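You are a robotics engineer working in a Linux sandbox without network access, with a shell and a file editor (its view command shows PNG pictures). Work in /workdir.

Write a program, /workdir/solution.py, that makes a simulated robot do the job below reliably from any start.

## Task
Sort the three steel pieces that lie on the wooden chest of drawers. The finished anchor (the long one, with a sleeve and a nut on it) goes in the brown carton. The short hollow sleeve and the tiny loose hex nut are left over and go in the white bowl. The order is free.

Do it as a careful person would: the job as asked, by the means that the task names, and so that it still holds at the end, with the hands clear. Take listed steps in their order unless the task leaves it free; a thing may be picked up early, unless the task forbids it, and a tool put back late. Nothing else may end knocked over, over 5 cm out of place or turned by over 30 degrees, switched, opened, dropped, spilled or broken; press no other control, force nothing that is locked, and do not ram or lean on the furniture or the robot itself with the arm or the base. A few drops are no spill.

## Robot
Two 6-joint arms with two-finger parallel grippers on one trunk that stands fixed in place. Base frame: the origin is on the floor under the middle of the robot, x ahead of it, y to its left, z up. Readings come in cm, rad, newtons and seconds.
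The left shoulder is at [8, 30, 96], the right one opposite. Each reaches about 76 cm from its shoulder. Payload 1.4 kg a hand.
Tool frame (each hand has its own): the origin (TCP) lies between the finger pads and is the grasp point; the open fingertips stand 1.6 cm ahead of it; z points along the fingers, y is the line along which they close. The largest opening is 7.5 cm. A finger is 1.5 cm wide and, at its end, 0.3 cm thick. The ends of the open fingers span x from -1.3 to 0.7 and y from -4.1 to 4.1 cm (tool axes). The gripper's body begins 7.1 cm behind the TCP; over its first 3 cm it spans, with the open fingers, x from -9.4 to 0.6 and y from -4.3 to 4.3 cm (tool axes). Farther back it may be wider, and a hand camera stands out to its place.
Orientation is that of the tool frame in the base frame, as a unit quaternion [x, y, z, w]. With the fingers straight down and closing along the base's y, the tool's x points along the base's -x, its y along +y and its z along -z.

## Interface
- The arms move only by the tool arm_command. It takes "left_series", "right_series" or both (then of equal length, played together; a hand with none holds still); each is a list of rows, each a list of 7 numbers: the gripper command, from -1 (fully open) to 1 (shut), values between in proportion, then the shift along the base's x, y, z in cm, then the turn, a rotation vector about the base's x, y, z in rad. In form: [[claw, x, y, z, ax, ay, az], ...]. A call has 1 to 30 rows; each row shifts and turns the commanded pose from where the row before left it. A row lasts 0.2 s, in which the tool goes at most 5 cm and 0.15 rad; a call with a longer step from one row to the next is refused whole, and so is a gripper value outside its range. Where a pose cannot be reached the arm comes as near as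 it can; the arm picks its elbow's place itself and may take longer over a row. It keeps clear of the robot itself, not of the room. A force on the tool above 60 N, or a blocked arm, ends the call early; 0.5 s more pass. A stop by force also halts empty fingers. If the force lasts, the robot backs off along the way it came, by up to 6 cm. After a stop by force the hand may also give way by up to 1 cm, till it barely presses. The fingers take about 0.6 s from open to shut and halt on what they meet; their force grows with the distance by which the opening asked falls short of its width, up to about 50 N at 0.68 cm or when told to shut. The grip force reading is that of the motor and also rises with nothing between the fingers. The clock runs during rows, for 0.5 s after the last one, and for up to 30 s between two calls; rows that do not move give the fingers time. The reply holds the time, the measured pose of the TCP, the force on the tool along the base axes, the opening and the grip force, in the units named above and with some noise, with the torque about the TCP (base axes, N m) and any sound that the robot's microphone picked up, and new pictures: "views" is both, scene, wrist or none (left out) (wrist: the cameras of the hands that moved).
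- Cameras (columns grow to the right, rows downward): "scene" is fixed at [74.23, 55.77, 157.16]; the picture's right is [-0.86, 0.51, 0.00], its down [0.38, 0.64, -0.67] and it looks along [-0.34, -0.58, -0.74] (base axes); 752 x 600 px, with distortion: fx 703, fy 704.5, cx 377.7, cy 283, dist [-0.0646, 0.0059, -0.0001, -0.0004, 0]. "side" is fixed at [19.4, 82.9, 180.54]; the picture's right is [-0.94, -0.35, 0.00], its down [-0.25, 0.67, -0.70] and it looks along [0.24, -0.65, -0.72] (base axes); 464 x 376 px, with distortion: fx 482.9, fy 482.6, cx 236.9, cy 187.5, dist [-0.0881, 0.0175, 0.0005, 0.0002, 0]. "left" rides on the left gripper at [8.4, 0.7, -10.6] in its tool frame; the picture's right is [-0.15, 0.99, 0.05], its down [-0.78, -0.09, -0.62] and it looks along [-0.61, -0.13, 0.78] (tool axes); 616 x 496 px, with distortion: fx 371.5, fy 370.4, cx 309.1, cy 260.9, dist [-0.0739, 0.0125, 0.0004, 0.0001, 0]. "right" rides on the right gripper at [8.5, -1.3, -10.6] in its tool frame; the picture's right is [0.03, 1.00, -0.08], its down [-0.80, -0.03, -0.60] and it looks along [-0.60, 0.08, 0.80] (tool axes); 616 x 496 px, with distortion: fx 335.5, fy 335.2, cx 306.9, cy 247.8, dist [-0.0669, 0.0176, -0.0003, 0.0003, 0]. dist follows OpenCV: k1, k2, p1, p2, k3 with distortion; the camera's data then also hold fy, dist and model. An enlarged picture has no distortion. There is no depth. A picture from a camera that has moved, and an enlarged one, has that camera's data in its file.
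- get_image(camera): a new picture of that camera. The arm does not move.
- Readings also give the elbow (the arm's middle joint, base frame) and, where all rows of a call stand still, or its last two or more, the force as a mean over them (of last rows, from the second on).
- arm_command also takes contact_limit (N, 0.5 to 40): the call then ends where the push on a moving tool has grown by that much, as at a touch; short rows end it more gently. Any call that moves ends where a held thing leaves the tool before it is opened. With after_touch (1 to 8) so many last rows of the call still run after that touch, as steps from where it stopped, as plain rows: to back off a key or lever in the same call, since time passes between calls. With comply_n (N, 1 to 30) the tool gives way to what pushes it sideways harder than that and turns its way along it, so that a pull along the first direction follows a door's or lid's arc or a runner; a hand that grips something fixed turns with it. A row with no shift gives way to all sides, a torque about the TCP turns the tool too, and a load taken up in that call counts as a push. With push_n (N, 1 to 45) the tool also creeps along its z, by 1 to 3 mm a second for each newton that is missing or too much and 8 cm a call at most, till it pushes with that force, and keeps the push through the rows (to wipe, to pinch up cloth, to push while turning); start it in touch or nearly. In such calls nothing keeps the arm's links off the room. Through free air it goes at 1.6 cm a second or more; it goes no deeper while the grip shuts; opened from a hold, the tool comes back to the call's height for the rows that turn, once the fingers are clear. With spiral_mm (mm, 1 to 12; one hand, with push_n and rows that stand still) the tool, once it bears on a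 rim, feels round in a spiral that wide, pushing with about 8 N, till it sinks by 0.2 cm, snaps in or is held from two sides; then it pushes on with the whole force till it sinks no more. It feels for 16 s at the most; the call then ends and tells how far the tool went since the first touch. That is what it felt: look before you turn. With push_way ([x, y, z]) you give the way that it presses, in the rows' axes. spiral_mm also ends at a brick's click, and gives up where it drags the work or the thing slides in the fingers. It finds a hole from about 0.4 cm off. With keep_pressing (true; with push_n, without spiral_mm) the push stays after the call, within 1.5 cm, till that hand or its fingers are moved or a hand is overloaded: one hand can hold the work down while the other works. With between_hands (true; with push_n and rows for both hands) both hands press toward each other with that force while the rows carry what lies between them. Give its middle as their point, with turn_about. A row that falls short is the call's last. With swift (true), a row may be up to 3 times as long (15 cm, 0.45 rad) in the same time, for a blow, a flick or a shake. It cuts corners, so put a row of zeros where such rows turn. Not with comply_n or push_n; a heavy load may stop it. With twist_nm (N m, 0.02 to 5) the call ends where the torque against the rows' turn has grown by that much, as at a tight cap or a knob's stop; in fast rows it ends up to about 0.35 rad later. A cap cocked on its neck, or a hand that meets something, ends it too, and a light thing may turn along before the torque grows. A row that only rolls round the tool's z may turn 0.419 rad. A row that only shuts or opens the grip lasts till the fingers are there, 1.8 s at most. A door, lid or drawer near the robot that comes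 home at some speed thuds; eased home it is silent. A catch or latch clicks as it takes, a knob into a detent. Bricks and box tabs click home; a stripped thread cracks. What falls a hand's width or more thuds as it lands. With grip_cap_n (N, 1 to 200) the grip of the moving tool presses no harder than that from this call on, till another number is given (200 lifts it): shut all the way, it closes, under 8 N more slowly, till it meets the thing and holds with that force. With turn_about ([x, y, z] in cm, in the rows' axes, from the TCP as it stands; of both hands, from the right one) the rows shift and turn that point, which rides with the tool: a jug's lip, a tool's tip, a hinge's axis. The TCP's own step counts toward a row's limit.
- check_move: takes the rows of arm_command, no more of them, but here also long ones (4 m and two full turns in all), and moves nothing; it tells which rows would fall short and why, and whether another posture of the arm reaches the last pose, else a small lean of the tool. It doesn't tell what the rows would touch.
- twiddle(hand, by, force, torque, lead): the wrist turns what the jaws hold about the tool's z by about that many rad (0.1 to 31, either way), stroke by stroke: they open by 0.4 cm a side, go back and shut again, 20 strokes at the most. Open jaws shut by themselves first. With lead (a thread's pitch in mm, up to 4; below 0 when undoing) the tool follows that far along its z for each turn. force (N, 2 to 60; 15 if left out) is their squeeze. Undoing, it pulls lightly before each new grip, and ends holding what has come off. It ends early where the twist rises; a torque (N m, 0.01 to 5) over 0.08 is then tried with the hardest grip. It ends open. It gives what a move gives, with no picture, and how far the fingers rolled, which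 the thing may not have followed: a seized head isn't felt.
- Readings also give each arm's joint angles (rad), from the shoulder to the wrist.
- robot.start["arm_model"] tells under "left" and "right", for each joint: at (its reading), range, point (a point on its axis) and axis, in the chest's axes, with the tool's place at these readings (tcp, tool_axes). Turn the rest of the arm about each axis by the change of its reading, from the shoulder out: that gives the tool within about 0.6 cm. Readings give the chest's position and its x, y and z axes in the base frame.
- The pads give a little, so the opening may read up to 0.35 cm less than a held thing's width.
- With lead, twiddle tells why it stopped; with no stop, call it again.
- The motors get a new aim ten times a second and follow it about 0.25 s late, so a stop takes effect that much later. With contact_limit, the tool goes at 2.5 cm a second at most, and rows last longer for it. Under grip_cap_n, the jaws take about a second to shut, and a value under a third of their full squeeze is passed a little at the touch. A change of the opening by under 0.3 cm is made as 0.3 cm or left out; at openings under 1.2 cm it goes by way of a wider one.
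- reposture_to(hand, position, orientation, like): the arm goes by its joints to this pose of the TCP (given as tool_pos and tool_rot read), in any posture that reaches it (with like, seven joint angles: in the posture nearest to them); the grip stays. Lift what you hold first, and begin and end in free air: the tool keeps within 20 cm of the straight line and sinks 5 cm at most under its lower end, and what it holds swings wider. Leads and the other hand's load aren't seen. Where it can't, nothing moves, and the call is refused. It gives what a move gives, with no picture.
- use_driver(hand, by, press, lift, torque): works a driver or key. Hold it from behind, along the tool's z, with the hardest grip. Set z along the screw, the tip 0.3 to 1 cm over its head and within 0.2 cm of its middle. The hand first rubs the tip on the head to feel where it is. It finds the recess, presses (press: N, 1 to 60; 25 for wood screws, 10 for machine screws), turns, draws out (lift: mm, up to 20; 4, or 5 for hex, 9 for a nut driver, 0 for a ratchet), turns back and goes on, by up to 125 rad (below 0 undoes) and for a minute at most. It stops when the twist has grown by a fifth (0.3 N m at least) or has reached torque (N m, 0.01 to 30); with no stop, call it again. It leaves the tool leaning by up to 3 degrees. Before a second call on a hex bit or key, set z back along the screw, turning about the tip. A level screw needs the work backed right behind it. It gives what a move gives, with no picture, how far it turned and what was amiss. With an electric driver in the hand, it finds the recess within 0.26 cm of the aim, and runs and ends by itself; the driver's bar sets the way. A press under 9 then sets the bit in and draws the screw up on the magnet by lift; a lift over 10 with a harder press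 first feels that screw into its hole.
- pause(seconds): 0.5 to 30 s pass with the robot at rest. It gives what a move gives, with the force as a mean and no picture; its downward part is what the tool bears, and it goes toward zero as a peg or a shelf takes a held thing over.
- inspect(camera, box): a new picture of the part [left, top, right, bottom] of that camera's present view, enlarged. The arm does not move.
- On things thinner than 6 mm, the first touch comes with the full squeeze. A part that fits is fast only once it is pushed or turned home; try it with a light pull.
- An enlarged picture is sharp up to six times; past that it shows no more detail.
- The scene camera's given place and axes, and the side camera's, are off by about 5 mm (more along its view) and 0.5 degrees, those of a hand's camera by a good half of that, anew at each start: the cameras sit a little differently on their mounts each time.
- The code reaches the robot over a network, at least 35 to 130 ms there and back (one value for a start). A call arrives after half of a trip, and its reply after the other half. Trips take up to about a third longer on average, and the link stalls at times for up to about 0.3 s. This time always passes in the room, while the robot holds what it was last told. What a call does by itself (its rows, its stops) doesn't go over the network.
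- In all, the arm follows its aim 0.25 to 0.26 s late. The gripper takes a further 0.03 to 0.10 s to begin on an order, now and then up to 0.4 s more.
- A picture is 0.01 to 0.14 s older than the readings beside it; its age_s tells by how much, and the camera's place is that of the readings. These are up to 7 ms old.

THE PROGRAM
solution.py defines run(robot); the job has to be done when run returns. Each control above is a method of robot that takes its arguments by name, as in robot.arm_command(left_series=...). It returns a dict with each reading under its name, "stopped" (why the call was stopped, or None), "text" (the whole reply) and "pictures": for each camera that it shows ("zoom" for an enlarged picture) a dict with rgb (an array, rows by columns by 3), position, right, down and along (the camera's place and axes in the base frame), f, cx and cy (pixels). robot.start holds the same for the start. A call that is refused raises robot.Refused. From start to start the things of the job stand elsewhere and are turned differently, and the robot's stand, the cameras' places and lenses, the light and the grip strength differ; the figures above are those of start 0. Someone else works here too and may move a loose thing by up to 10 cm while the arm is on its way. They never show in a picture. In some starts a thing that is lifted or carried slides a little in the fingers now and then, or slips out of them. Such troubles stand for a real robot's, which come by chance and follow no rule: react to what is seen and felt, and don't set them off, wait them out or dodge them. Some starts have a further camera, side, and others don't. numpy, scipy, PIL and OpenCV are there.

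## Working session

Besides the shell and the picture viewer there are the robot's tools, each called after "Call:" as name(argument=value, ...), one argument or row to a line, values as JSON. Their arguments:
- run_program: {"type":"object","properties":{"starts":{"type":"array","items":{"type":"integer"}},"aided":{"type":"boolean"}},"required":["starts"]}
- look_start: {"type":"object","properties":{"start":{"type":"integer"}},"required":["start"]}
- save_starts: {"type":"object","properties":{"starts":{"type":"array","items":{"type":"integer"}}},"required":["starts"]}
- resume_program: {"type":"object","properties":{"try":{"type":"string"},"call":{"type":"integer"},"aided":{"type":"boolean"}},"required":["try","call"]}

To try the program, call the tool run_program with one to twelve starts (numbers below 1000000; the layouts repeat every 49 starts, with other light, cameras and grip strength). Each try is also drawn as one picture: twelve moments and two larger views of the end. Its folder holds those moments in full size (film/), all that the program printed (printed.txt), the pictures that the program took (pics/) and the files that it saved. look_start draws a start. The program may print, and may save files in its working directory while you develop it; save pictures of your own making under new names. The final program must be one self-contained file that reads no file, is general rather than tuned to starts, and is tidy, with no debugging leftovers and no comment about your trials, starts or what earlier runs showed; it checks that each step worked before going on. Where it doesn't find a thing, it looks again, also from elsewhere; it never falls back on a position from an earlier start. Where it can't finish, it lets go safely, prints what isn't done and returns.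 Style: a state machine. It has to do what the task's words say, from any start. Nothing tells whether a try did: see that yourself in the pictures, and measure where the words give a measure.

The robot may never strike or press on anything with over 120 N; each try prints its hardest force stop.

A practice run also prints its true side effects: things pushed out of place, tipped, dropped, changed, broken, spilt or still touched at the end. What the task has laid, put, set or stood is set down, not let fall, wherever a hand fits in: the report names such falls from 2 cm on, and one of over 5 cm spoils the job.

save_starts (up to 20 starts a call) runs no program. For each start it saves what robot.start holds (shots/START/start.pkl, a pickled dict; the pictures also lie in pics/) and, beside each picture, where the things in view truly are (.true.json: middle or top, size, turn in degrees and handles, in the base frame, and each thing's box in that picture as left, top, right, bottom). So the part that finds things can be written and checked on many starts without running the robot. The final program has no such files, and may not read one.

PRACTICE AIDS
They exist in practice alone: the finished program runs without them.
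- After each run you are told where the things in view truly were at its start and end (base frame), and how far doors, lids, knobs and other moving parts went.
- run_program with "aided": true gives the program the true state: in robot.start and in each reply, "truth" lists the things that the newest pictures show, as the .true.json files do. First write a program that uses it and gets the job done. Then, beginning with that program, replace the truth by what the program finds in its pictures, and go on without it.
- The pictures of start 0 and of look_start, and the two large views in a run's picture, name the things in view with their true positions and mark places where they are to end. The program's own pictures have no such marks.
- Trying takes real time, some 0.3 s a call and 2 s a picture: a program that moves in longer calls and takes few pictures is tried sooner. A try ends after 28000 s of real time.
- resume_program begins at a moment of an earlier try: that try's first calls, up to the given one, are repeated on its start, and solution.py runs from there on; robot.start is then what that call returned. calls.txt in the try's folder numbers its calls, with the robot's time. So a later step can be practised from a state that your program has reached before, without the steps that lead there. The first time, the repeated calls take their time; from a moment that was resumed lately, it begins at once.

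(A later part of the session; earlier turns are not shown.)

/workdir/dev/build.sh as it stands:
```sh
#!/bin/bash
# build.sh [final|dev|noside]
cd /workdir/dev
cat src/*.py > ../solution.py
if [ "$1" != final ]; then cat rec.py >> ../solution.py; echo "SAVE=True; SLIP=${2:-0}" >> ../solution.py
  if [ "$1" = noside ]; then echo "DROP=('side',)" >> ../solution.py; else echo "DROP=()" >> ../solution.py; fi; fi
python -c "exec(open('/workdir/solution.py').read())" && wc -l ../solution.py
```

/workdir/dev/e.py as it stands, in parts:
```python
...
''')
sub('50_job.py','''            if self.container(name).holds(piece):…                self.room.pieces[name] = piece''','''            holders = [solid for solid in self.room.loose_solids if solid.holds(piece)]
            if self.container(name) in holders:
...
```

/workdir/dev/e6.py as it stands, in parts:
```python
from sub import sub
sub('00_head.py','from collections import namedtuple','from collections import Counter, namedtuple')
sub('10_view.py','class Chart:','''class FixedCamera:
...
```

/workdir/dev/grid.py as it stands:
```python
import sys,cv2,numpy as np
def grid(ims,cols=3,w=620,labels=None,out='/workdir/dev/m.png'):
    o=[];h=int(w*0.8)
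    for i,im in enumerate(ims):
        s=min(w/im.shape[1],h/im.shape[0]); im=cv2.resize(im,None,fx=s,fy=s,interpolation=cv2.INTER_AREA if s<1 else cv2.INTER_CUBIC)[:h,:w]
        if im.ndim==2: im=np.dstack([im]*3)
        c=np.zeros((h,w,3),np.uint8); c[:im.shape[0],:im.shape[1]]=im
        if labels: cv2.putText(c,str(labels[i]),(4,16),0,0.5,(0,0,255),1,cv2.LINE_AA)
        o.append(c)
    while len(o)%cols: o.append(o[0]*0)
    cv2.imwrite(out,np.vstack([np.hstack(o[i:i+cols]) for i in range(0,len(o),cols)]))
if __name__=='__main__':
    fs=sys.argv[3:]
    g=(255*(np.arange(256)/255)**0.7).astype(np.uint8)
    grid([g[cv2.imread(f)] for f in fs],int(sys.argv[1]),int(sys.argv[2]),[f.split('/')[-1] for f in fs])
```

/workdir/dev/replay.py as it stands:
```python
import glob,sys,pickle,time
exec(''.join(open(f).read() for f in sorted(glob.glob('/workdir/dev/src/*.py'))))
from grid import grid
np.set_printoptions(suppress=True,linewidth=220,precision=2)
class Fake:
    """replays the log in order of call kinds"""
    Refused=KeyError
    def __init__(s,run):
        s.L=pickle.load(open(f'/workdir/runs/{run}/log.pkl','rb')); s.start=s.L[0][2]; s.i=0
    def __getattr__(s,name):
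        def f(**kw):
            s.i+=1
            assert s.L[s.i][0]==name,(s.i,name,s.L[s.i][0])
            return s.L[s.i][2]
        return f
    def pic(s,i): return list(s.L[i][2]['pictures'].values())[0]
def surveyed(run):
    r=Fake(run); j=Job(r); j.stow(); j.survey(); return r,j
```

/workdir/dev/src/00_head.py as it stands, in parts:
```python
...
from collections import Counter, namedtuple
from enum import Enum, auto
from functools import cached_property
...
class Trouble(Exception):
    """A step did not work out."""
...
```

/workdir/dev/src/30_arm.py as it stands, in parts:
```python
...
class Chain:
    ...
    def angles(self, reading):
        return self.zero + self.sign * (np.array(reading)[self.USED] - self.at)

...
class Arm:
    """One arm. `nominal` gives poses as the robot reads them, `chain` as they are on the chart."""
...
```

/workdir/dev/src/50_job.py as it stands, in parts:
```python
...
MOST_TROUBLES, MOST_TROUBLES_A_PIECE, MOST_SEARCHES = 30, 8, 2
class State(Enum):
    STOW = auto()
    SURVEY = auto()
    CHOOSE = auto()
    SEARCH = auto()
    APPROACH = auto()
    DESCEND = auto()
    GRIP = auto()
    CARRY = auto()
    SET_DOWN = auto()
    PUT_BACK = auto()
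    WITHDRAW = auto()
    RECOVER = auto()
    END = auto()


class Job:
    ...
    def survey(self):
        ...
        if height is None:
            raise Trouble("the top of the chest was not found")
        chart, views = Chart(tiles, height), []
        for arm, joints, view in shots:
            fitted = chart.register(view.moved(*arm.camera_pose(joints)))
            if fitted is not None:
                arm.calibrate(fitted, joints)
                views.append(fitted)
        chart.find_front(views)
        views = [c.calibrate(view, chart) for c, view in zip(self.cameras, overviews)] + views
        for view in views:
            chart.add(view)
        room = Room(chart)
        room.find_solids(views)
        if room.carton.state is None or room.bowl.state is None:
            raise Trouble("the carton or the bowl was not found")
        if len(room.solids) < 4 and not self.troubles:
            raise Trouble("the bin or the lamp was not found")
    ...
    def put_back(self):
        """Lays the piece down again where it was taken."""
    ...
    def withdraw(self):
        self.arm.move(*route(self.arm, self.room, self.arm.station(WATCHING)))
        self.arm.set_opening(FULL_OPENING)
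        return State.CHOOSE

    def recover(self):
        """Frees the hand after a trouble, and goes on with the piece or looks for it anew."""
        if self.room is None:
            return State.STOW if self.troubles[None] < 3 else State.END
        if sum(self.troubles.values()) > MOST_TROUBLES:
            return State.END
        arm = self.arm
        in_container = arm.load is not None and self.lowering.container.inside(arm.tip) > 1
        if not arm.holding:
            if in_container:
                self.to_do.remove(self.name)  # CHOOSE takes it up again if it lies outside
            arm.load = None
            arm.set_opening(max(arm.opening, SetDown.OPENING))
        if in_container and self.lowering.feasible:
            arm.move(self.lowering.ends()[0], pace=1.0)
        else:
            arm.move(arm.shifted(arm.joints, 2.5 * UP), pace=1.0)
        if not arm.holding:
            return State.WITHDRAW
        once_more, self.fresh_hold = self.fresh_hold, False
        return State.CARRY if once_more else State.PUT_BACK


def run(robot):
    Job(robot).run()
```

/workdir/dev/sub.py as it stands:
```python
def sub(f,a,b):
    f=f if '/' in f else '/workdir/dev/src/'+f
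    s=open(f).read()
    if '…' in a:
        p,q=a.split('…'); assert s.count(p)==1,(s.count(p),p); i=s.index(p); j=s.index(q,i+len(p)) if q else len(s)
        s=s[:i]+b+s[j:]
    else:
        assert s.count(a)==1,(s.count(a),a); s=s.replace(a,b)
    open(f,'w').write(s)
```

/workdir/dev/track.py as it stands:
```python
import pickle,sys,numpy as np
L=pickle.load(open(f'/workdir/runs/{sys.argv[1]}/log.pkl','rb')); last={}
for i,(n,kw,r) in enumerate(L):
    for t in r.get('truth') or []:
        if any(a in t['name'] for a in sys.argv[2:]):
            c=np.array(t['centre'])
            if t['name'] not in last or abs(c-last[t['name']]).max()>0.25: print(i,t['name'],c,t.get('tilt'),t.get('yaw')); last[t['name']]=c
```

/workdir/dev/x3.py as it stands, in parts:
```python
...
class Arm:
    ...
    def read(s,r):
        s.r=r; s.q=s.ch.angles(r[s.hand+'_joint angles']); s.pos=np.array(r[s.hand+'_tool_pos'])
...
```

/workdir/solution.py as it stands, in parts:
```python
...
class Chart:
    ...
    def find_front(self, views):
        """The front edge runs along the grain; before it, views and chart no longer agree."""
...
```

```bash
cd /workdir/dev; python track.py 014_start130 nut | tail -3; grep -n -A14 -m1 "SET_DOWN nut" ../runs/014_start74/trace.txt | cut -c1-180; grep -B8 -A22 RECOVER ../runs/014_start74/trace.txt | cut -c1-180; python - <<'E'
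from replay import *
r=Fake('014_start74'); a=Arm(r,'right')
for i,(n,kw,x) in enumerate(r.L):
    if 'out of reach' in x.get('text',''):
      for i in range(i-4,i+3):
        n,kw,x=r.L[i]
        if 'right_joint angles' in x:
          q=a.nominal.angles(x['right_joint angles'])
          t=[l for l in x['text'].splitlines() if 'reach' in l or 'short' in l]
          print(i,n,len(kw.get('right_series',[])),q,np.array(x['right_tool_pos']),' '.join(t)[:260])
print(a.nominal.low,a.nominal.high)
E
python track.py 014_start117 bowl;  grep -E "^==|MOVED" ../runs/014_start117/trace.txt | head -14
```

```text
49 hex nut [71.9 -6.7 94.4] 34 -145.0
51 hex nut [71.9 -6.6 93.2] 34 -145.0
52 hex nut [72.4 -6.4 92.2] 0 -141.0
43:== SET_DOWN nut call 41 t=None
44- feel True calls 44 53 tip [71.97 -5.22 96.25] goal [71.99 -5.19 96.46] lag [  3.  -3.  25. -14.   5.   5.] w 1.3
45- feel False calls 54 56 tip [72.11 -5.02 95.88] goal [71.99 -5.19 95.46] lag [ 0.  8.  2. 41. -7.  5.] w 1.3
46- opening 2.6 2.61 0.1
47-== WITHDRAW nut call 59 t=92.3
48- opening 7.5 7.47 0.0
49-== CHOOSE nut call 61 t=98.8
50- [61] cal left tip [ 31.85  23.95 109.16] d [-0.01 -0.    0.02] rot [0.01 0.   0.01]
51- [62] cal right tip [ 32.02 -23.78 110.42] d [0.3  0.15 0.24] rot [ 0.69 -0.54  0.01]
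52- seen anchor [56.4  20.46  0.06  1.05] 2.20 sleeve [ 56.97 -20.04   3.11   1.05] 2.54
53- plan Grasp right [-0.02  0.62  0.    0.    4.    0.6   0.   -3.83] 0.02
54- plan SetDown right [-0.81 -1.47  3.72  0.31  1.09 -0.1   0.12 -0.07  0.12] 13.9 fall 4.57
55- plan Grasp left [-0.56  0.75 -0.12 -0.6   2.6   1.4   1.   -5.52] 357.31
56- plan SetDown left [-2.82  0.35 -0.06 -0.7   0.91 -1.6  -0.02 -0.06  0.21] 18.41 fall 5.3
57-== APPROACH sleeve call 64 t=None
== CARRY sleeve call 82 t=130.1
 [83] cal left tip [ 31.86  23.96 109.13] d [ 0.02  0.01 -0.01] rot [-0.01  0.   -0.01]
 [84] reg [0, 22, 0, 0, 19, 21, 23, 21] FAILED
 MOVED bowl [74.06 -5.21  0.04] [73.71 -5.8   0.05] [0.71 1.06]
 plan SetDown right [-0.8  -1.39  3.31  0.34  1.06 -0.09 -0.2   0.13  0.1 ] 11.47 fall 4.1
== SET_DOWN sleeve call 86 t=None
 feel True calls 88 98 tip [73.15 -7.09 96.42] goal [73.   -7.19 96.4 ] lag [-7.  2. 15.  5. -7. -8.] w 1.12
 feel False calls 99 100 tip [73.29 -7.05 95.91] goal [73.   -7.19 95.4 ] lag [-7. -8. 28. 26. -4. -8.] w 1.12
== RECOVER sleeve call 103 t=160.9
 opening 2.6 2.62 0.0
== WITHDRAW sleeve call 105 t=164.0
 opening 7.5 7.48 0.0
== CHOOSE sleeve call 107 t=170.4
 [107] cal left tip [ 31.87  23.98 109.13] d [ 0.01  0.03 -0.  ] rot [-0.02 -0.   -0.01]
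 [108] cal right tip [ 32.01 -23.96 110.38] d [-0.08  0.15  0.01] rot [-0.13 -0.06 -0.12]
 seen anchor [56.41 20.45  0.05  1.05] 2.30
 plan Grasp left [ 0.03  0.62 -0.    0.    4.    0.6   0.   -3.88] 0.03
 plan SetDown left [ 0.7   1.07  1.73 -0.43  0.96  0.21 -0.24  0.13  0.15] 5.7 fall 2.65
== APPROACH anchor call 110 t=None
 [111] cal left tip [53.23 20.43 98.04] d [-0.09 -0.1   0.02] rot [0.18 0.18 0.35]
 [112] cal right tip [ 32.01 -23.91 110.4 ] d [-0.    0.05  0.01] rot [-0.04  0.02 -0.05]
 seen anchor [56.39 20.43  0.06  1.05] 1.55
 plan Grasp left [ 0.03  0.62 -0.    0.    4.    0.6   0.   -3.88] 0.03
== DESCEND anchor call 114 t=None
 [116] cal left tip [56.13 20.13 93.56] d [-0.06 -0.25  0.06] rot [-0.    0.06 -0.16]
 seen anchor [56.45 20.39  0.05  1.08] 0.81
 feel False calls 117 124 tip [56.23 20.37 91.37] goal [56.19 20.38 90.59] lag [ -1.  12.  22. -18.  -9.  -2.] w 3.9
 [125] cal left tip [56.24 20.42 91.43] d [0.01 0.05 0.07] rot [-0.13  0.04 -0.06]
 seen anchor [56.54 20.4   3.19  1.09] 0.76
 miss 0.17 [-0.05  0.04  0.09]
== GRIP anchor call 126 t=None
97 arm_command 5 [ 0.35  1.12  0.2   0.72  0.   -0.12] [71.62 -6.97 98.95] 
98 arm_command 3 [ 0.35  1.14  0.18  0.74  0.   -0.12] [71.74 -6.92 98.52] 
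99 arm_command 3 [ 0.35  1.14  0.19  0.72  0.   -0.13] [71.88 -6.88 98.04] 
100 arm_command 3 [ 0.35  1.09  0.3   0.64  0.   -0.13] [71.85 -6.89 98.05] 
101 arm_command 3 [ 0.35  1.09  0.31  0.63  0.   -0.13] [71.92 -6.76 98.23] right hand out of reach, approached as far as the arm can: row 1 (row 1: the arm is stretched; short by 0.0 cm and 0.052 rad)
102 reposture_to 0 [ 0.35  1.09  0.31  0.63  0.   -0.13] [71.9  -6.74 98.22] 
103 arm_command 3 [ 0.35  1.09  0.31  0.63  0.   -0.13] [71.9  -6.74 98.22] 
[-2.51 -1.47  0.2  -1.23 -1.47 -1.99] [2.95 1.99 2.74 1.71 1.47 1.99]
0 cereal bowl [ 58.2 -17.6  81.9] 0 -164.0
19 cereal bowl [ 64.3 -18.6  81.9] 0 -164.0
20 cereal bowl [ 65.8 -18.9  81.9] 0 -164.0
21 cereal bowl [ 66.3 -19.   81.9] 0 -164.0
55 cereal bowl [ 66.6 -18.9  81.9] 0 -165.0
56 cereal bowl [ 66.9 -18.9  81.9] 0 -165.0
57 cereal bowl [ 66.8 -18.6  81.9] 0 -165.0
102 cereal bowl [ 66.7 -17.9  81.9] 0 -165.0
== STOW None call 1 t=0.0
== SURVEY None call 3 t=6.7
== CHOOSE None call 16 t=None
== APPROACH nut call 19 t=None
 MOVED bowl [ 58.45 -18.77   0.07] [ 66.83 -19.92   0.01] [0.17 1.16]
== DESCEND nut call 23 t=None
== GRIP nut call 35 t=None
== CARRY nut call 38 t=52.9
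== SET_DOWN nut call 42 t=None
== WITHDRAW nut call 59 t=85.2
== CHOOSE nut call 61 t=91.0
== APPROACH sleeve call 64 t=None
== DESCEND sleeve call 68 t=None
== GRIP sleeve call 80 t=None
```

```bash
cd /workdir/dev; rm -f ../runs/012_*/log.pkl ../runs/013_*/log.pkl; ./build.sh dev 1
```

```text
1534 ../solution.py
```

Call:
run_program(
  starts=[104,106,107,108,109,110],
  aided=true,
)

```text
start 104: the program ran to its end; ended at 311 s after 227 calls; force stops 0; side effects: none; picture: runs/015_start104/film.png
truly, at the start (base frame, cm): finished anchor middle [45.2, 14.5, 84.0], turned -85.0 degrees; packing carton middle [55.9, 17.4, 85.9], turned 129.0 degrees; anchor sleeve middle [50.3, -22.0, 83.9], turned -85.0 degrees; cereal bowl middle [59.6, -6.0, 86.8], turned -131.0 degrees; hex nut middle [43.8, -19.0, 83.6], turned -53.0 degrees; parts bin middle [55.4, 33.8, 89.8], turned -85.0 degrees; desk lamp middle [69.0, -31.2, 105.4], turned -105.0 degrees; desk lamp switch middle [74.6, -37.4, 85.4], slid to -0.0 (shut 0.0, open 0.2); top chest drawer middle [56.1, -0.2, 70.8], slid to 0.0 (shut 0.0, open 36.1)
truly, at the end (base frame, cm): finished anchor middle [59.0, 15.2, 84.4], turned 75.0 degrees; packing carton middle [57.8, 15.2, 85.9], turned 126.0 degrees; anchor sleeve middle [61.1, -3.9, 84.7], turned -132.0 degrees; cereal bowl middle [59.8, -5.5, 86.8], turned -132.0 degrees; hex nut middle [60.4, -4.7, 84.8], turned 8.0 degrees; parts bin middle [55.4, 33.8, 89.8], turned -85.0 degrees
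truly, parts that move: desk lamp switch slides from 0 (shut) to 2 (open) mm: -0 at the start, -0 to -0 on the way, -0 at the end; top chest drawer slides from 0 (shut) to 361 (open) mm: 0 at the start, 0 to 0 on the way, 0 at the end; second chest drawer slides from 0 (shut) to 361 (open) mm: 0 at the start, 0 to 0 on the way, 0 at the end
CARRY: the right arm ended its move early: injected slip
CARRY: the right arm ended its move early: injected slip
CARRY: the left arm ended its move early: injected slip
Done: the anchor is in the carton, the sleeve and the nut are in the bowl.
cpu 73

start 106: the program ran to its end; ended at 229 s after 161 calls; force stops 0; side effects: none; picture: runs/015_start106/film.png
truly, at the start (base frame, cm): finished anchor middle [48.5, 16.2, 81.9], turned -84.0 degrees; packing carton middle [61.5, 21.7, 83.8], turned 0.0 degrees; anchor sleeve middle [54.1, -19.2, 81.8], turned -84.0 degrees; cereal bowl middle [63.3, -3.5, 84.7], turned -102.0 degrees; hex nut middle [50.0, -9.7, 81.6], turned 93.0 degrees; parts bin middle [57.9, 35.2, 87.3], turned -84.0 degrees; desk lamp middle [72.6, -27.7, 102.8], turned -104.0 degrees; desk lamp switch middle [78.1, -33.6, 83.4], slid to -0.0 (shut 0.0, open 0.2); top chest drawer middle [59.3, 2.2, 69.1], slid to 0.0 (shut 0.0, open 35.1); mug middle [79.2, 32.6, 86.0], turned -115.0 degrees; sponge middle [76.5, 14.4, 82.8]
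truly, at the end (base frame, cm): finished anchor middle [60.2, 21.3, 82.3], turned -89.0 degrees; packing carton middle [61.5, 21.7, 83.8], turned 0.0 degrees; anchor sleeve middle [64.4, -4.3, 82.6], turned -66.0 degrees; cereal bowl middle [63.7, -3.4, 84.7], turned -101.0 degrees; hex nut middle [61.7, -3.5, 82.4], turned 91.0 degrees; parts bin middle [57.9, 35.2, 87.3], turned -84.0 degrees
truly, parts that move: desk lamp switch slides from 0 (shut) to 2 (open) mm: -0 at the start, -0 to -0 on the way, -0 at the end; top chest drawer slides from 0 (shut) to 351 (open) mm: 0 at the start, 0 to 0 on the way, 0 at the end; second chest drawer slides from 0 (shut) to 351 (open) mm: 0 at the start, 0 to 0 on the way, 0 at the end
CARRY: the right arm ended its move early: injected slip
CARRY: the right arm ended its move early: injected slip
CARRY: the left arm ended its move early: injected slip
Done: the anchor is in the carton, the sleeve and the nut are in the bowl.
cpu 55

start 107: the program ran to its end; ended at 384 s after 271 calls; force stops 0; side effects: none; picture: runs/015_start107/film.png
truly, at the start (base frame, cm): finished anchor middle [42.2, 17.8, 83.6], turned -86.0 degrees; packing carton middle [59.4, 16.3, 85.5], turned -139.0 degrees; anchor sleeve middle [46.4, -18.4, 83.5], turned -86.0 degrees; cereal bowl middle [52.6, -5.1, 86.0], turned 62.0 degrees; hex nut middle [39.7, -13.7, 83.2], turned -58.0 degrees; parts bin middle [54.1, 36.6, 89.0], turned -94.0 degrees; desk lamp middle [64.8, -27.9, 104.8], turned -106.0 degrees; desk lamp switch middle [70.1, -34.2, 85.0], slid to -0.0 (shut 0.0, open 0.2); top chest drawer middle [52.6, 3.1, 70.5], slid to 0.0 (shut 0.0, open 35.8); sponge middle [73.5, 23.5, 84.5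]; desk lamp cord middle [79.7, -12.0, 86.7]
truly, at the end (base frame, cm): finished anchor middle [59.8, 16.2, 83.9], turned -63.0 degrees; packing carton middle [59.5, 16.3, 85.5], turned -139.0 degrees; anchor sleeve middle [53.7, -5.9, 84.2], turned 120.0 degrees; cereal bowl middle [53.1, -5.0, 86.0], turned 62.0 degrees; hex nut middle [52.8, -3.4, 83.9], turned -4.0 degrees; parts bin middle [54.1, 36.6, 89.0], turned -94.0 degrees; desk lamp middle [64.8, -27.9, 104.8], turned -106.0 degrees
truly, parts that move: desk lamp switch slides from 0 (shut) to 2 (open) mm: -0 at the start, -0 to -0 on the way, -0 at the end; top chest drawer slides from 0 (shut) to 358 (open) mm: 0 at the start, 0 to 0 on the way, 0 at the end; second chest drawer slides from 0 (shut) to 358 (open) mm: 0 at the start, 0 to 0 on the way, 0 at the end
CARRY: the right arm ended its move early: injected slip
CARRY: the right arm ended its move early: injected slip
CARRY: the left arm ended its move early: injected slip
Done: the anchor is in the carton, the sleeve and the nut are in the bowl.
cpu 86

start 108: the program ran to its end; ended at 351 s after 252 calls; force stops 0; side effects: none; picture: runs/015_start108/film.png
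truly, at the start (base frame, cm): finished anchor middle [48.1, 11.3, 82.8], turned -91.0 degrees; packing carton middle [64.5, 11.8, 84.8], turned -88.0 degrees; anchor sleeve middle [49.5, -25.0, 82.7], turned -91.0 degrees; cereal bowl middle [64.1, -10.7, 85.3], turned 115.0 degrees; hex nut middle [44.0, -22.9, 82.5], turned -73.0 degrees; parts bin middle [61.5, 30.1, 88.4], turned -93.0 degrees; desk lamp middle [67.0, -35.8, 103.9], turned -111.0 degrees; desk lamp switch middle [71.9, -42.4, 84.3], slid to -0.0 (shut 0.0, open 0.2); top chest drawer middle [57.3, -4.1, 69.8], slid to 0.0 (shut 0.0, open 35.6); sponge middle [77.0, 16.1, 83.7]; mug middle [79.9, 30.7, 86.8], turned -134.0 degrees; desk lamp cord middle [83.1, -21.1, 85.9]
truly, at the end (base frame, cm): finished anchor middle [64.7, 10.5, 83.2], turned 56.0 degrees; packing carton middle [65.4, 12.1, 84.8], turned -88.0 degrees; anchor sleeve middle [65.3, -12.0, 83.5], turned -73.0 degrees; cereal bowl middle [64.7, -11.1, 85.3], turned 115.0 degrees; hex nut middle [64.4, -9.9, 83.2], turned -44.0 degrees; parts bin middle [61.5, 30.1, 88.4], turned -93.0 degrees
truly, parts that move: desk lamp switch slides from 0 (shut) to 2 (open) mm: -0 at the start, -0 to -0 on the way, -0 at the end; top chest drawer slides from 0 (shut) to 356 (open) mm: 0 at the start, 0 to 0 on the way, 0 at the end; second chest drawer slides from 0 (shut) to 356 (open) mm: 0 at the start, 0 to 0 on the way, 0 at the end
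CARRY: the right arm ended its move early: injected slip
CARRY: the right arm ended its move early: injected slip
CARRY: the left arm ended its move early: injected slip
Done: the anchor is in the carton, the sleeve and the nut are in the bowl.
cpu 85

start 109: the program ran to its end; ended at 340 s after 255 calls; force stops 0; side effects: none; picture: runs/015_start109/film.png
truly, at the start (base frame, cm): finished anchor middle [52.7, 19.2, 89.5], turned -95.0 degrees; packing carton middle [61.9, 14.0, 91.6], turned 66.0 degrees; anchor sleeve middle [51.2, -19.9, 89.4], turned -95.0 degrees; cereal bowl middle [65.9, -4.6, 92.4], turned -3.0 degrees; hex nut middle [46.6, -18.4, 89.1], turned 51.0 degrees; parts bin middle [67.0, 32.8, 95.2], turned -129.0 degrees; top chest drawer middle [61.3, 1.8, 75.5], slid to 0.0 (shut 0.0, open 38.4); desk lamp switch middle [73.8, -40.5, 91.1], slid to -0.0 (shut 0.0, open 0.2); desk lamp middle [69.1, -33.0, 112.3], turned -115.0 degrees
truly, at the end (base frame, cm): finished anchor middle [63.4, 12.6, 89.9], turned 166.0 degrees; packing carton middle [61.8, 14.1, 91.6], turned 66.0 degrees; anchor sleeve middle [66.6, -5.3, 90.3], turned 113.0 degrees; cereal bowl middle [65.8, -4.7, 92.4], turned -3.0 degrees; hex nut middle [66.7, -3.2, 90.0], turned 70.0 degrees; parts bin middle [67.0, 32.8, 95.2], turned -129.0 degrees
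truly, parts that move: top chest drawer slides from 0 (shut) to 384 (open) mm: 0 at the start, 0 to 0 on the way, 0 at the end; desk lamp switch slides from 0 (shut) to 2 (open) mm: -0 at the start, -0 to -0 on the way, -0 at the end; second chest drawer slides from 0 (shut) to 384 (open) mm: 0 at the start, 0 to 0 on the way, 0 at the end
CARRY: the right arm ended its move early: injected slip
CARRY: the right arm ended its move early: injected slip
CARRY: the left arm ended its move early: injected slip
Done: the anchor is in the carton, the sleeve and the nut are in the bowl.
cpu 82

start 110: the program ran to its end; ended at 306 s after 225 calls; force stops 0; side effects: none; picture: runs/015_start110/film.png
truly, at the start (base frame, cm): finished anchor middle [43.1, 13.7, 81.8], turned -87.0 degrees; packing carton middle [62.8, 12.1, 83.7], turned 9.0 degrees; anchor sleeve middle [47.1, -22.1, 81.7], turned -87.0 degrees; cereal bowl middle [55.8, -5.9, 84.6], turned 65.0 degrees; hex nut middle [41.2, -16.0, 81.4], turned 150.0 degrees; parts bin middle [51.3, 30.8, 87.1], turned -74.0 degrees; desk lamp middle [65.3, -31.6, 102.8], turned -107.0 degrees; desk lamp switch middle [70.5, -37.8, 83.2], slid to -0.0 (shut 0.0, open 0.2); top chest drawer middle [53.4, -0.9, 68.9], slid to 0.0 (shut 0.0, open 35.3); mug middle [75.3, 28.1, 85.5], turned -48.0 degrees
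truly, at the end (base frame, cm): finished anchor middle [61.6, 11.5, 82.2], turned -99.0 degrees; packing carton middle [62.8, 12.1, 83.7], turned 9.0 degrees; anchor sleeve middle [56.8, -6.4, 82.5], turned -63.0 degrees; cereal bowl middle [55.8, -5.2, 84.6], turned 65.0 degrees; hex nut middle [55.2, -4.1, 82.2], turned 149.0 degrees; parts bin middle [51.3, 30.8, 87.1], turned -74.0 degrees; desk lamp middle [65.3, -31.6, 102.8], turned -107.0 degrees
truly, parts that move: desk lamp switch slides from 0 (shut) to 2 (open) mm: -0 at the start, -0 to -0 on the way, -0 at the end; top chest drawer slides from 0 (shut) to 353 (open) mm: 0 at the start, 0 to 0 on the way, 0 at the end; second chest drawer slides from 0 (shut) to 353 (open) mm: 0 at the start, 0 to 0 on the way, 0 at the end
CARRY: the right arm ended its move early: injected slip
CARRY: the right arm ended its move early: injected slip
CARRY: the left arm ended its move early: injected slip
Done: the anchor is in the carton, the sleeve and the nut are in the bowl.
cpu 67
```

```bash
cd /workdir/dev; python track.py 015_start104 carton anchor | grep -v sleeve| tail -32; awk '/== CARRY anchor/{p=1} p' ../runs/015_start104/trace.txt | grep -v "cal right" | cut -c1-170; echo; python track.py 014_start74 carton finished | tail -22; awk '/== CARRY anchor/{p=1} p' ../runs/014_start74/trace.txt | grep -v "cal right" | cut -c1-170
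```

```text
0 finished anchor [45.2 14.5 84. ] 88 -85.0
0 packing carton [55.9 17.4 85.9] 0 129.0
117 finished anchor [45.3 14.8 84. ] 88 -87.0
118 finished anchor [44.7 14.8 85.7] 89 -84.0
119 finished anchor [48.6 15.3 84. ] 88 49.0
119 packing carton [57.1 14.6 85.9] 0 132.0
193 finished anchor [49.  15.5 84. ] 88 68.0
193 packing carton [57.8 15.2 85.9] 0 126.0
194 finished anchor [48.1 16.  85.5] 90 64.0
195 finished anchor [57.5 14.8 92.4] 107 5.0
200 finished anchor [57.6 15.2 91.5] 105 33.0
206 finished anchor [57.6 15.2 92.1] 104 36.0
207 finished anchor [57.9 15.2 92.7] 103 38.0
208 finished anchor [57.8 15.2 93.1] 103 38.0
209 finished anchor [58.  15.1 92.5] 103 38.0
210 finished anchor [58.1 15.2 91.7] 104 36.0
211 finished anchor [58.2 15.1 90.9] 105 35.0
212 finished anchor [58.3 15.1 90.2] 105 34.0
213 finished anchor [58.5 15.1 89.3] 106 33.0
214 finished anchor [58.6 15.2 88.4] 107 31.0
215 finished anchor [58.6 15.2 87.8] 107 30.0
216 finished anchor [58.7 15.1 87. ] 108 29.0
217 finished anchor [58.8 15.2 86. ] 109 28.0
218 finished anchor [58.6 15.3 85.4] 109 27.0
219 finished anchor [59.  15.1 85. ] 107 32.0
220 finished anchor [59.  15.2 84.4] 88 75.0
== CARRY anchor call 119 t=159.4
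== RECOVER anchor call 121 t=164.2
 opening 2.6 2.6 0.0
== WITHDRAW anchor call 123 t=166.8
 opening 7.5 7.46 0.1
== CHOOSE anchor call 125 t=171.2
 [125] cal left tip [ 32.23  24.69 111.64] d [ 0.01 -0.52 -0.85] rot [-0.1  -0.13 -0.18]
 MOVED carton [55.98 18.74  2.26] [57.16 16.16  2.31] [0.4  1.65]
 seen anchor [49.03 16.69  2.35  0.93] 1.64 nut [ 52.24 -11.78   2.74   0.97] 2.58
 plan Grasp right [-0.51  0.43  0.04 -0.01  3.5   0.62 -0.11 -2.87] 0.47
 plan SetDown right [-0.41  1.04 -0.92  0.47  0.51  0.08 -0.11 -0.04  0.06] 0.03 fall 0.0
== APPROACH nut call 129 t=None
 [130] cal left tip [ 32.22  24.68 111.59] d [-0.01 -0.01 -0.05] rot [-0.02 -0.05  0.01]
 seen anchor [49.05 16.64  2.35  0.94] 0.96 nut [ 52.21 -11.8    2.73   0.96] 2.61
 plan Grasp right [-0.51  0.43  0.04 -0.01  3.5   0.62 -0.11 -2.87] 0.46
== DESCEND nut call 134 t=None
 seen nut [ 52.17 -11.76   2.89   0.96] 0.87
 feel False calls 137 144 tip [ 52.18 -11.7   85.09] goal [ 52.   -11.65  84.24] lag [ -0.  17.  14. -13.   8.  -2.] w 3.6
 seen nut [ 52.14 -11.74   2.76   0.96] 0.85
 miss 0.79 [ 0.25 -0.04  0.11]
== GRIP nut call 146 t=None
 opening 0 1.36 15.1
 plan SetDown right [-0.41  1.04 -0.92  0.47  0.51  0.08 -0.11 -0.04  0.06] 0.05 fall 0.04
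== CARRY nut call 149 t=200.9
 [150] cal left tip [ 32.18  24.64 111.71] d [-0.04 -0.04  0.12] rot [0.12 0.05 0.06]
 [151] reg [0, 51, 22, 51, 55, 47, 52, 50] 
 plan SetDown right [-0.34  0.98 -0.96  0.45  0.5   0.02 -0.12 -0.05  0.07] 0.04 fall 0.0
== SET_DOWN nut call 154 t=None
 feel False calls 155 166 tip [59.52 -2.8  86.23] goal [59.27 -2.87 85.64] lag [-0. 20.  5.  3.  1. -7.] w 1.36
 opening 2.6 2.55 0.1
== WITHDRAW nut call 169 t=230.3
 opening 7.5 7.5 0.0
== CHOOSE nut call 171 t=236.1
 [171] cal left tip [ 32.22  24.7  111.6 ] d [ 0.04  0.05 -0.11] rot [-0.11 -0.04 -0.06]
 seen anchor [49.01 16.74  2.36  0.93] 1.52
 plan Grasp left [-0.47  0.65  0.01 -0.45  4.22  0.52 -0.28 -3.73] 2.36
 plan SetDown left [ 1.    0.32 -0.06  0.1   0.28  0.68 -0.21 -0.25  0.14] 1.71 fall 1.02
== APPROACH anchor call 175 t=None
 [176] cal left tip [45.33 18.3  92.52] d [-0.11  0.64  0.55] rot [0.12 0.39 0.15]
 seen anchor [48.99 16.73  2.36  0.93] 1.64
 plan Grasp left [-0.47  0.65  0.01 -0.45  4.22  0.52 -0.28 -3.73] 2.34
== DESCEND anchor call 180 t=None
 [182] reg [67, 67] 
 [182] cal left tip [47.79 17.43 87.34] d [-0.15 -0.17  0.26] rot [ 0.21 -0.32 -0.07]
 seen anchor [49.09 16.61  2.38  0.97] 0.86
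 feel False calls 183 190 tip [47.91 17.68 85.05] goal [47.84 17.72 84.21] lag [ -0.  19.  11. -17.  -1.  -1.] w 4.17
 [191] reg [34, 34, 32, 33, 34, 32, 32, 33] 
 [191] cal left tip [48.02 17.65 85.08] d [ 0.12 -0.03  0.04] rot [-0.22 -0.14 -0.16]
 seen
 miss 0.19 [ 0.14 -0.04  0.09]
== GRIP anchor call 192 t=None
 opening 0 1.02 30.6
 plan SetDown left [ 1.09  0.24 -0.16  0.02  0.3   0.58 -0.08  0.04  0.07] 1.58 fall 1.0
== CARRY anchor call 195 t=266.1
 [196] cal left tip [56.21 17.24 93.81] d [-0.24 -0.04 -0.38] rot [-0.49  0.59 -0.47]
 MOVED bowl [59.79 -3.78 -0.05] [60.13 -2.97 -0.06] [0.67 0.95]
 MOVED carton [57.16 16.16  2.31] [57.87 16.8   5.35] [0.83 1.26]
 plan SetDown left [ 0.73 -0.02  0.42 -0.24  0.29  0.14 -0.15  0.    0.1 ] 2.17 fall 1.36
 [201] cal left tip [56.1  17.35 92.84] d [0.01 0.01 0.08] rot [ 0.11  0.06 -0.07]
 plan SetDown left [ 0.73 -0.02  0.42 -0.24  0.29  0.14 -0.15  0.    0.1 ] 2.17 fall 1.36
== SET_DOWN anchor call 205 t=None
 feel True calls 208 218 tip [57.1  17.35 86.85] goal [57.3  17.29 87.26] lag [ 3.  3. -9. -1.  0. -0.] w 1.02
 feel True calls 219 219 tip [57.53 17.23 86.39] goal [57.3  17.29 86.26] lag [ 2. -2. -3.  7. -2. -0.] w 1.02
 opening 2.6 2.62 0.1
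== WITHDRAW anchor call 222 t=303.2
 opening 7.5 7.5 0.0
== CHOOSE anchor call 224 t=308.6
 [224] cal left tip [ 32.35  24.54 111.77] d [ 0.36 -0.39 -0.51] rot [ 0.31 -0.55  0.86]
 seen

0 finished anchor [55.9 20.9 92.4] 88 -92.0
0 packing carton [73.9 14.8 94.6] 0 -45.0
128 finished anchor [55.3 21.2 93.8] 90 -89.0
129 finished anchor [ 72.2  16.3 101.1] 62 -160.0
134 finished anchor [ 72.6  16.2 100.7] 63 -160.0
135 finished anchor [ 72.8  16.2 100. ] 63 -159.0
136 finished anchor [73.  16.4 99.2] 64 -158.0
137 finished anchor [73.  16.4 98.7] 65 -157.0
138 finished anchor [73.1 16.1 97.7] 66 -156.0
139 finished anchor [73.  16.  96.9] 68 -155.0
140 finished anchor [73.  15.8 96.4] 69 -154.0
141 finished anchor [72.9 15.8 95.1] 70 -153.0
143 finished anchor [72.9 15.7 94.8] 70 -152.0
143 packing carton [73.6 14.8 94.7] 0 -45.0
144 finished anchor [73.3 15.5 94.3] 69 -153.0
145 packing carton [73.1 14.7 94.7] 0 -44.0
146 finished anchor [72.9 15.5 94. ] 71 -152.0
146 packing carton [72.8 14.8 94.7] 0 -44.0
148 finished anchor [72.8 15.3 92.9] 88 -127.0
148 packing carton [72.1 14.7 94.7] 0 -42.0
== CARRY anchor call 129 t=200.1
 [130] reg [0, 19, 18, 18, 0, 17, 18, 19] FAILED
 plan SetDown left [ 0.7   1.07  1.73 -0.43  0.96  0.21 -0.24  0.13  0.15] 5.58 fall 2.66
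== SET_DOWN anchor call 133 t=None
 feel True calls 134 143 tip [75.28 15.37 94.62] goal [75.04 15.29 94.4 ] lag [ -7. -33.  90. -46.  -7.   3.] w 1.14
 feel True calls 144 147 tip [75.08 15.38 93.53] goal [75.04 15.29 93.4 ] lag [ -4. -11.  50.  -5.  -2.  -0.] w 1.14
 opening 2.6 2.64 0.0
== WITHDRAW anchor call 150 t=232.4
 opening 7.5 7.5 0.1
== CHOOSE anchor call 152 t=238.7
 [152] cal left tip [ 32.08  23.99 109.53] d [ 0.15  0.38 -0.17] rot [-0.03 -0.3  -0.1 ]
 MOVED carton [74.27 14.13  2.36] [72.39 14.05  2.39] [0.32 1.28]
 seen
```

```bash
cd /workdir/dev; grep -B16 -m1 "== CARRY anchor" ../runs/015_start104/trace.txt | grep -v "cal right"| cut -c1-170; grep -A4 " h " ../runs/015_start104/trace.txt; python - <<'E'
from replay import *
r=Fake('015_start104'); a=Arm(r,'left')
for i in (117,118,119,120):
    n,kw,x=r.L[i]; print(i,n,x['left_tool_pos'],x['left_grip_width'],x['left_ft_force'],[l for l in x['text'].splitlines() if 'sound' in l or 'thud' in l]); 
    if 'left_series' in kw: print(np.array(kw['left_series']))
E
```

```text
== APPROACH anchor call 98 t=None
 [99] cal left tip [42.94 16.11 92.27] d [0.03 0.63 0.56] rot [ 0.31 -0.08  0.49]
 seen nut [ 52.25 -11.76   0.72   0.97] 1.59 anchor [45.74 15.82  0.18  0.91] 1.89
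 plan Grasp left [ 0.14  0.33  0.   -0.01  3.98  0.6  -0.   -0.9 ] 0.1
== DESCEND anchor call 103 t=None
 [105] cal left tip [45.33 15.66 87.09] d [-0.01 -0.13  0.17] rot [ 0.04 -0.21 -0.26]
 seen anchor [45.75 15.79  0.18  0.94] 0.81
 feel False calls 106 114 tip [45.34 15.72 84.63] goal [45.46 15.75 84.18] lag [  3.  13.  25. -44.  -1.  -1.] w 4.05
 [115] reg [55, 55, 55, 55, 55, 55, 55, 55] 
 [115] cal left tip [45.37 15.96 84.72] d [0.02 0.23 0.09] rot [-0.35  0.39 -0.09]
 seen anchor [45.74 15.82  0.17  0.94] 0.85
 miss 0.53 [-0.46  0.16  0.07]
== GRIP anchor call 116 t=None
 opening 0 1.02 27.1
 plan SetDown left [ 0.32  0.2   0.9  -0.22  0.55 -0.07 -0.02 -0.08 -0.02] 2.52 fall 1.45
== CARRY anchor call 119 t=159.4
 h 84.98 front 40.625 [1.   0.08] 
  bowl [59.79 -3.78 -0.05  0.96  0.    0.  ] [2.84] 
  bin [55.6  34.31  0.07  0.97  0.02  0.04] [1.71] 
  carton [55.98 18.74  2.26  0.95  0.    0.  ] [2.42] 
  lamp [ 78.37 -30.78   0.08   0.88   0.     0.  ] [2.21]
117 arm_command [44.91, 14.72, 85.0] 1.02 [2.1, -1.8, 3.7] []
[[1. 0. 0. 0. 0. 0. 0.]
 [1. 0. 0. 0. 0. 0. 0.]
 [1. 0. 0. 0. 0. 0. 0.]]
118 arm_command [44.36, 14.61, 86.84] 1.02 [2.1, -0.5, -2.8] []
[[ 1.   -0.   -0.1   0.87  0.   -0.   -0.  ]
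 [ 1.   -0.03 -0.09  0.87  0.   -0.   -0.  ]
 [ 1.   -0.05 -0.08  0.88  0.   -0.   -0.  ]
 [ 1.   -0.07 -0.07  0.88  0.   -0.   -0.  ]]
119 arm_command [49.08, 14.78, 92.64] 0.0 [-4.5, 1.8, -1.7] []
[[ 1.    0.69 -0.04  1.12 -0.   -0.01 -0.09]
 [ 1.    0.69 -0.02  1.14  0.   -0.02 -0.09]
 [ 1.    0.69  0.01  1.16  0.   -0.02 -0.09]
 [ 0.4   0.69  0.03  1.18  0.   -0.02 -0.09]
 [ 0.4   2.02  0.53  0.15 -0.02 -0.03  0.02]
 [ 0.4   0.    0.    0.    0.    0.    0.  ]
 [ 0.4   0.    0.    0.    0.    0.    0.  ]
 [ 1.    0.    0.    0.    0.    0.    0.  ]
 [ 1.    0.    0.    0.    0.    0.    0.  ]
 [ 1.    0.    0.    0.    0.    0.    0.  ]]
120 reposture_to [49.06, 14.73, 92.66] 0.0 [-1.7, 0.7, -1.1] []
```

```bash
cd /workdir/dev; python - <<'E'
from sub import sub
sub('00_head.py','from enum import','from contextlib import suppress\nfrom enum import')
sub('50_job.py','''    RECOVER = auto()
''','''    RECOVER = auto()
    GIVE_UP = auto()
''')
sub('50_job.py','''        if sum(self.troubles.values()) > MOST_TROUBLES:
            return State.END''','''        if sum(self.troubles.values()) > MOST_TROUBLES:
            return State.GIVE_UP''')
sub('50_job.py','''        return State.CARRY if once_more else State.PUT_BACK
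''','''        return State.CARRY if once_more else State.PUT_BACK

    def give_up(self):
        """Lays down what the hand holds and takes the hand away, as far as that can be done."""
        with suppress(Trouble, self.robot.Refused):
            if self.arm.holding:
                self.put_back()
            self.withdraw()
        return State.END
''')
sub('50_job.py','''        chart.find_front(views)
''','''        if not views:
            raise Trouble("the pictures from the hands do not match the chart")
        chart.find_front(views)
''')
E
./build.sh final; cd ..; awk 'length>100{print FILENAME": "FNR}' solution.py; python -m pyflakes solution.py 2>&1 | head; python -m pycodestyle --max-line-length=100 solution.py 2>&1 | head; python - <<'E'
import re,ast
s=open('/workdir/solution.py').read(); t=ast.parse(s)
names=[n.name for n in ast.walk(t) if isinstance(n,(ast.FunctionDef,ast.ClassDef))]+[n.id for n in ast.walk(t) if isinstance(n,ast.Name) and isinstance(n.ctx,ast.Store)]+[n.attr for n in ast.walk(t) if isinstance(n,ast.Attribute) and isinstance(n.ctx,ast.Store)]
print([n for n in set(names) if len(re.findall(r'\b'+n+r'\b',s))<2])
E
```

```text
1495 ../solution.py
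python3.13: No module named pyflakes
python3.13: No module named pycodestyle
['recover', 'give_up', 'carry', 'stow', 'descend', 'set_down', 'approach', 'choose', 'survey']
```

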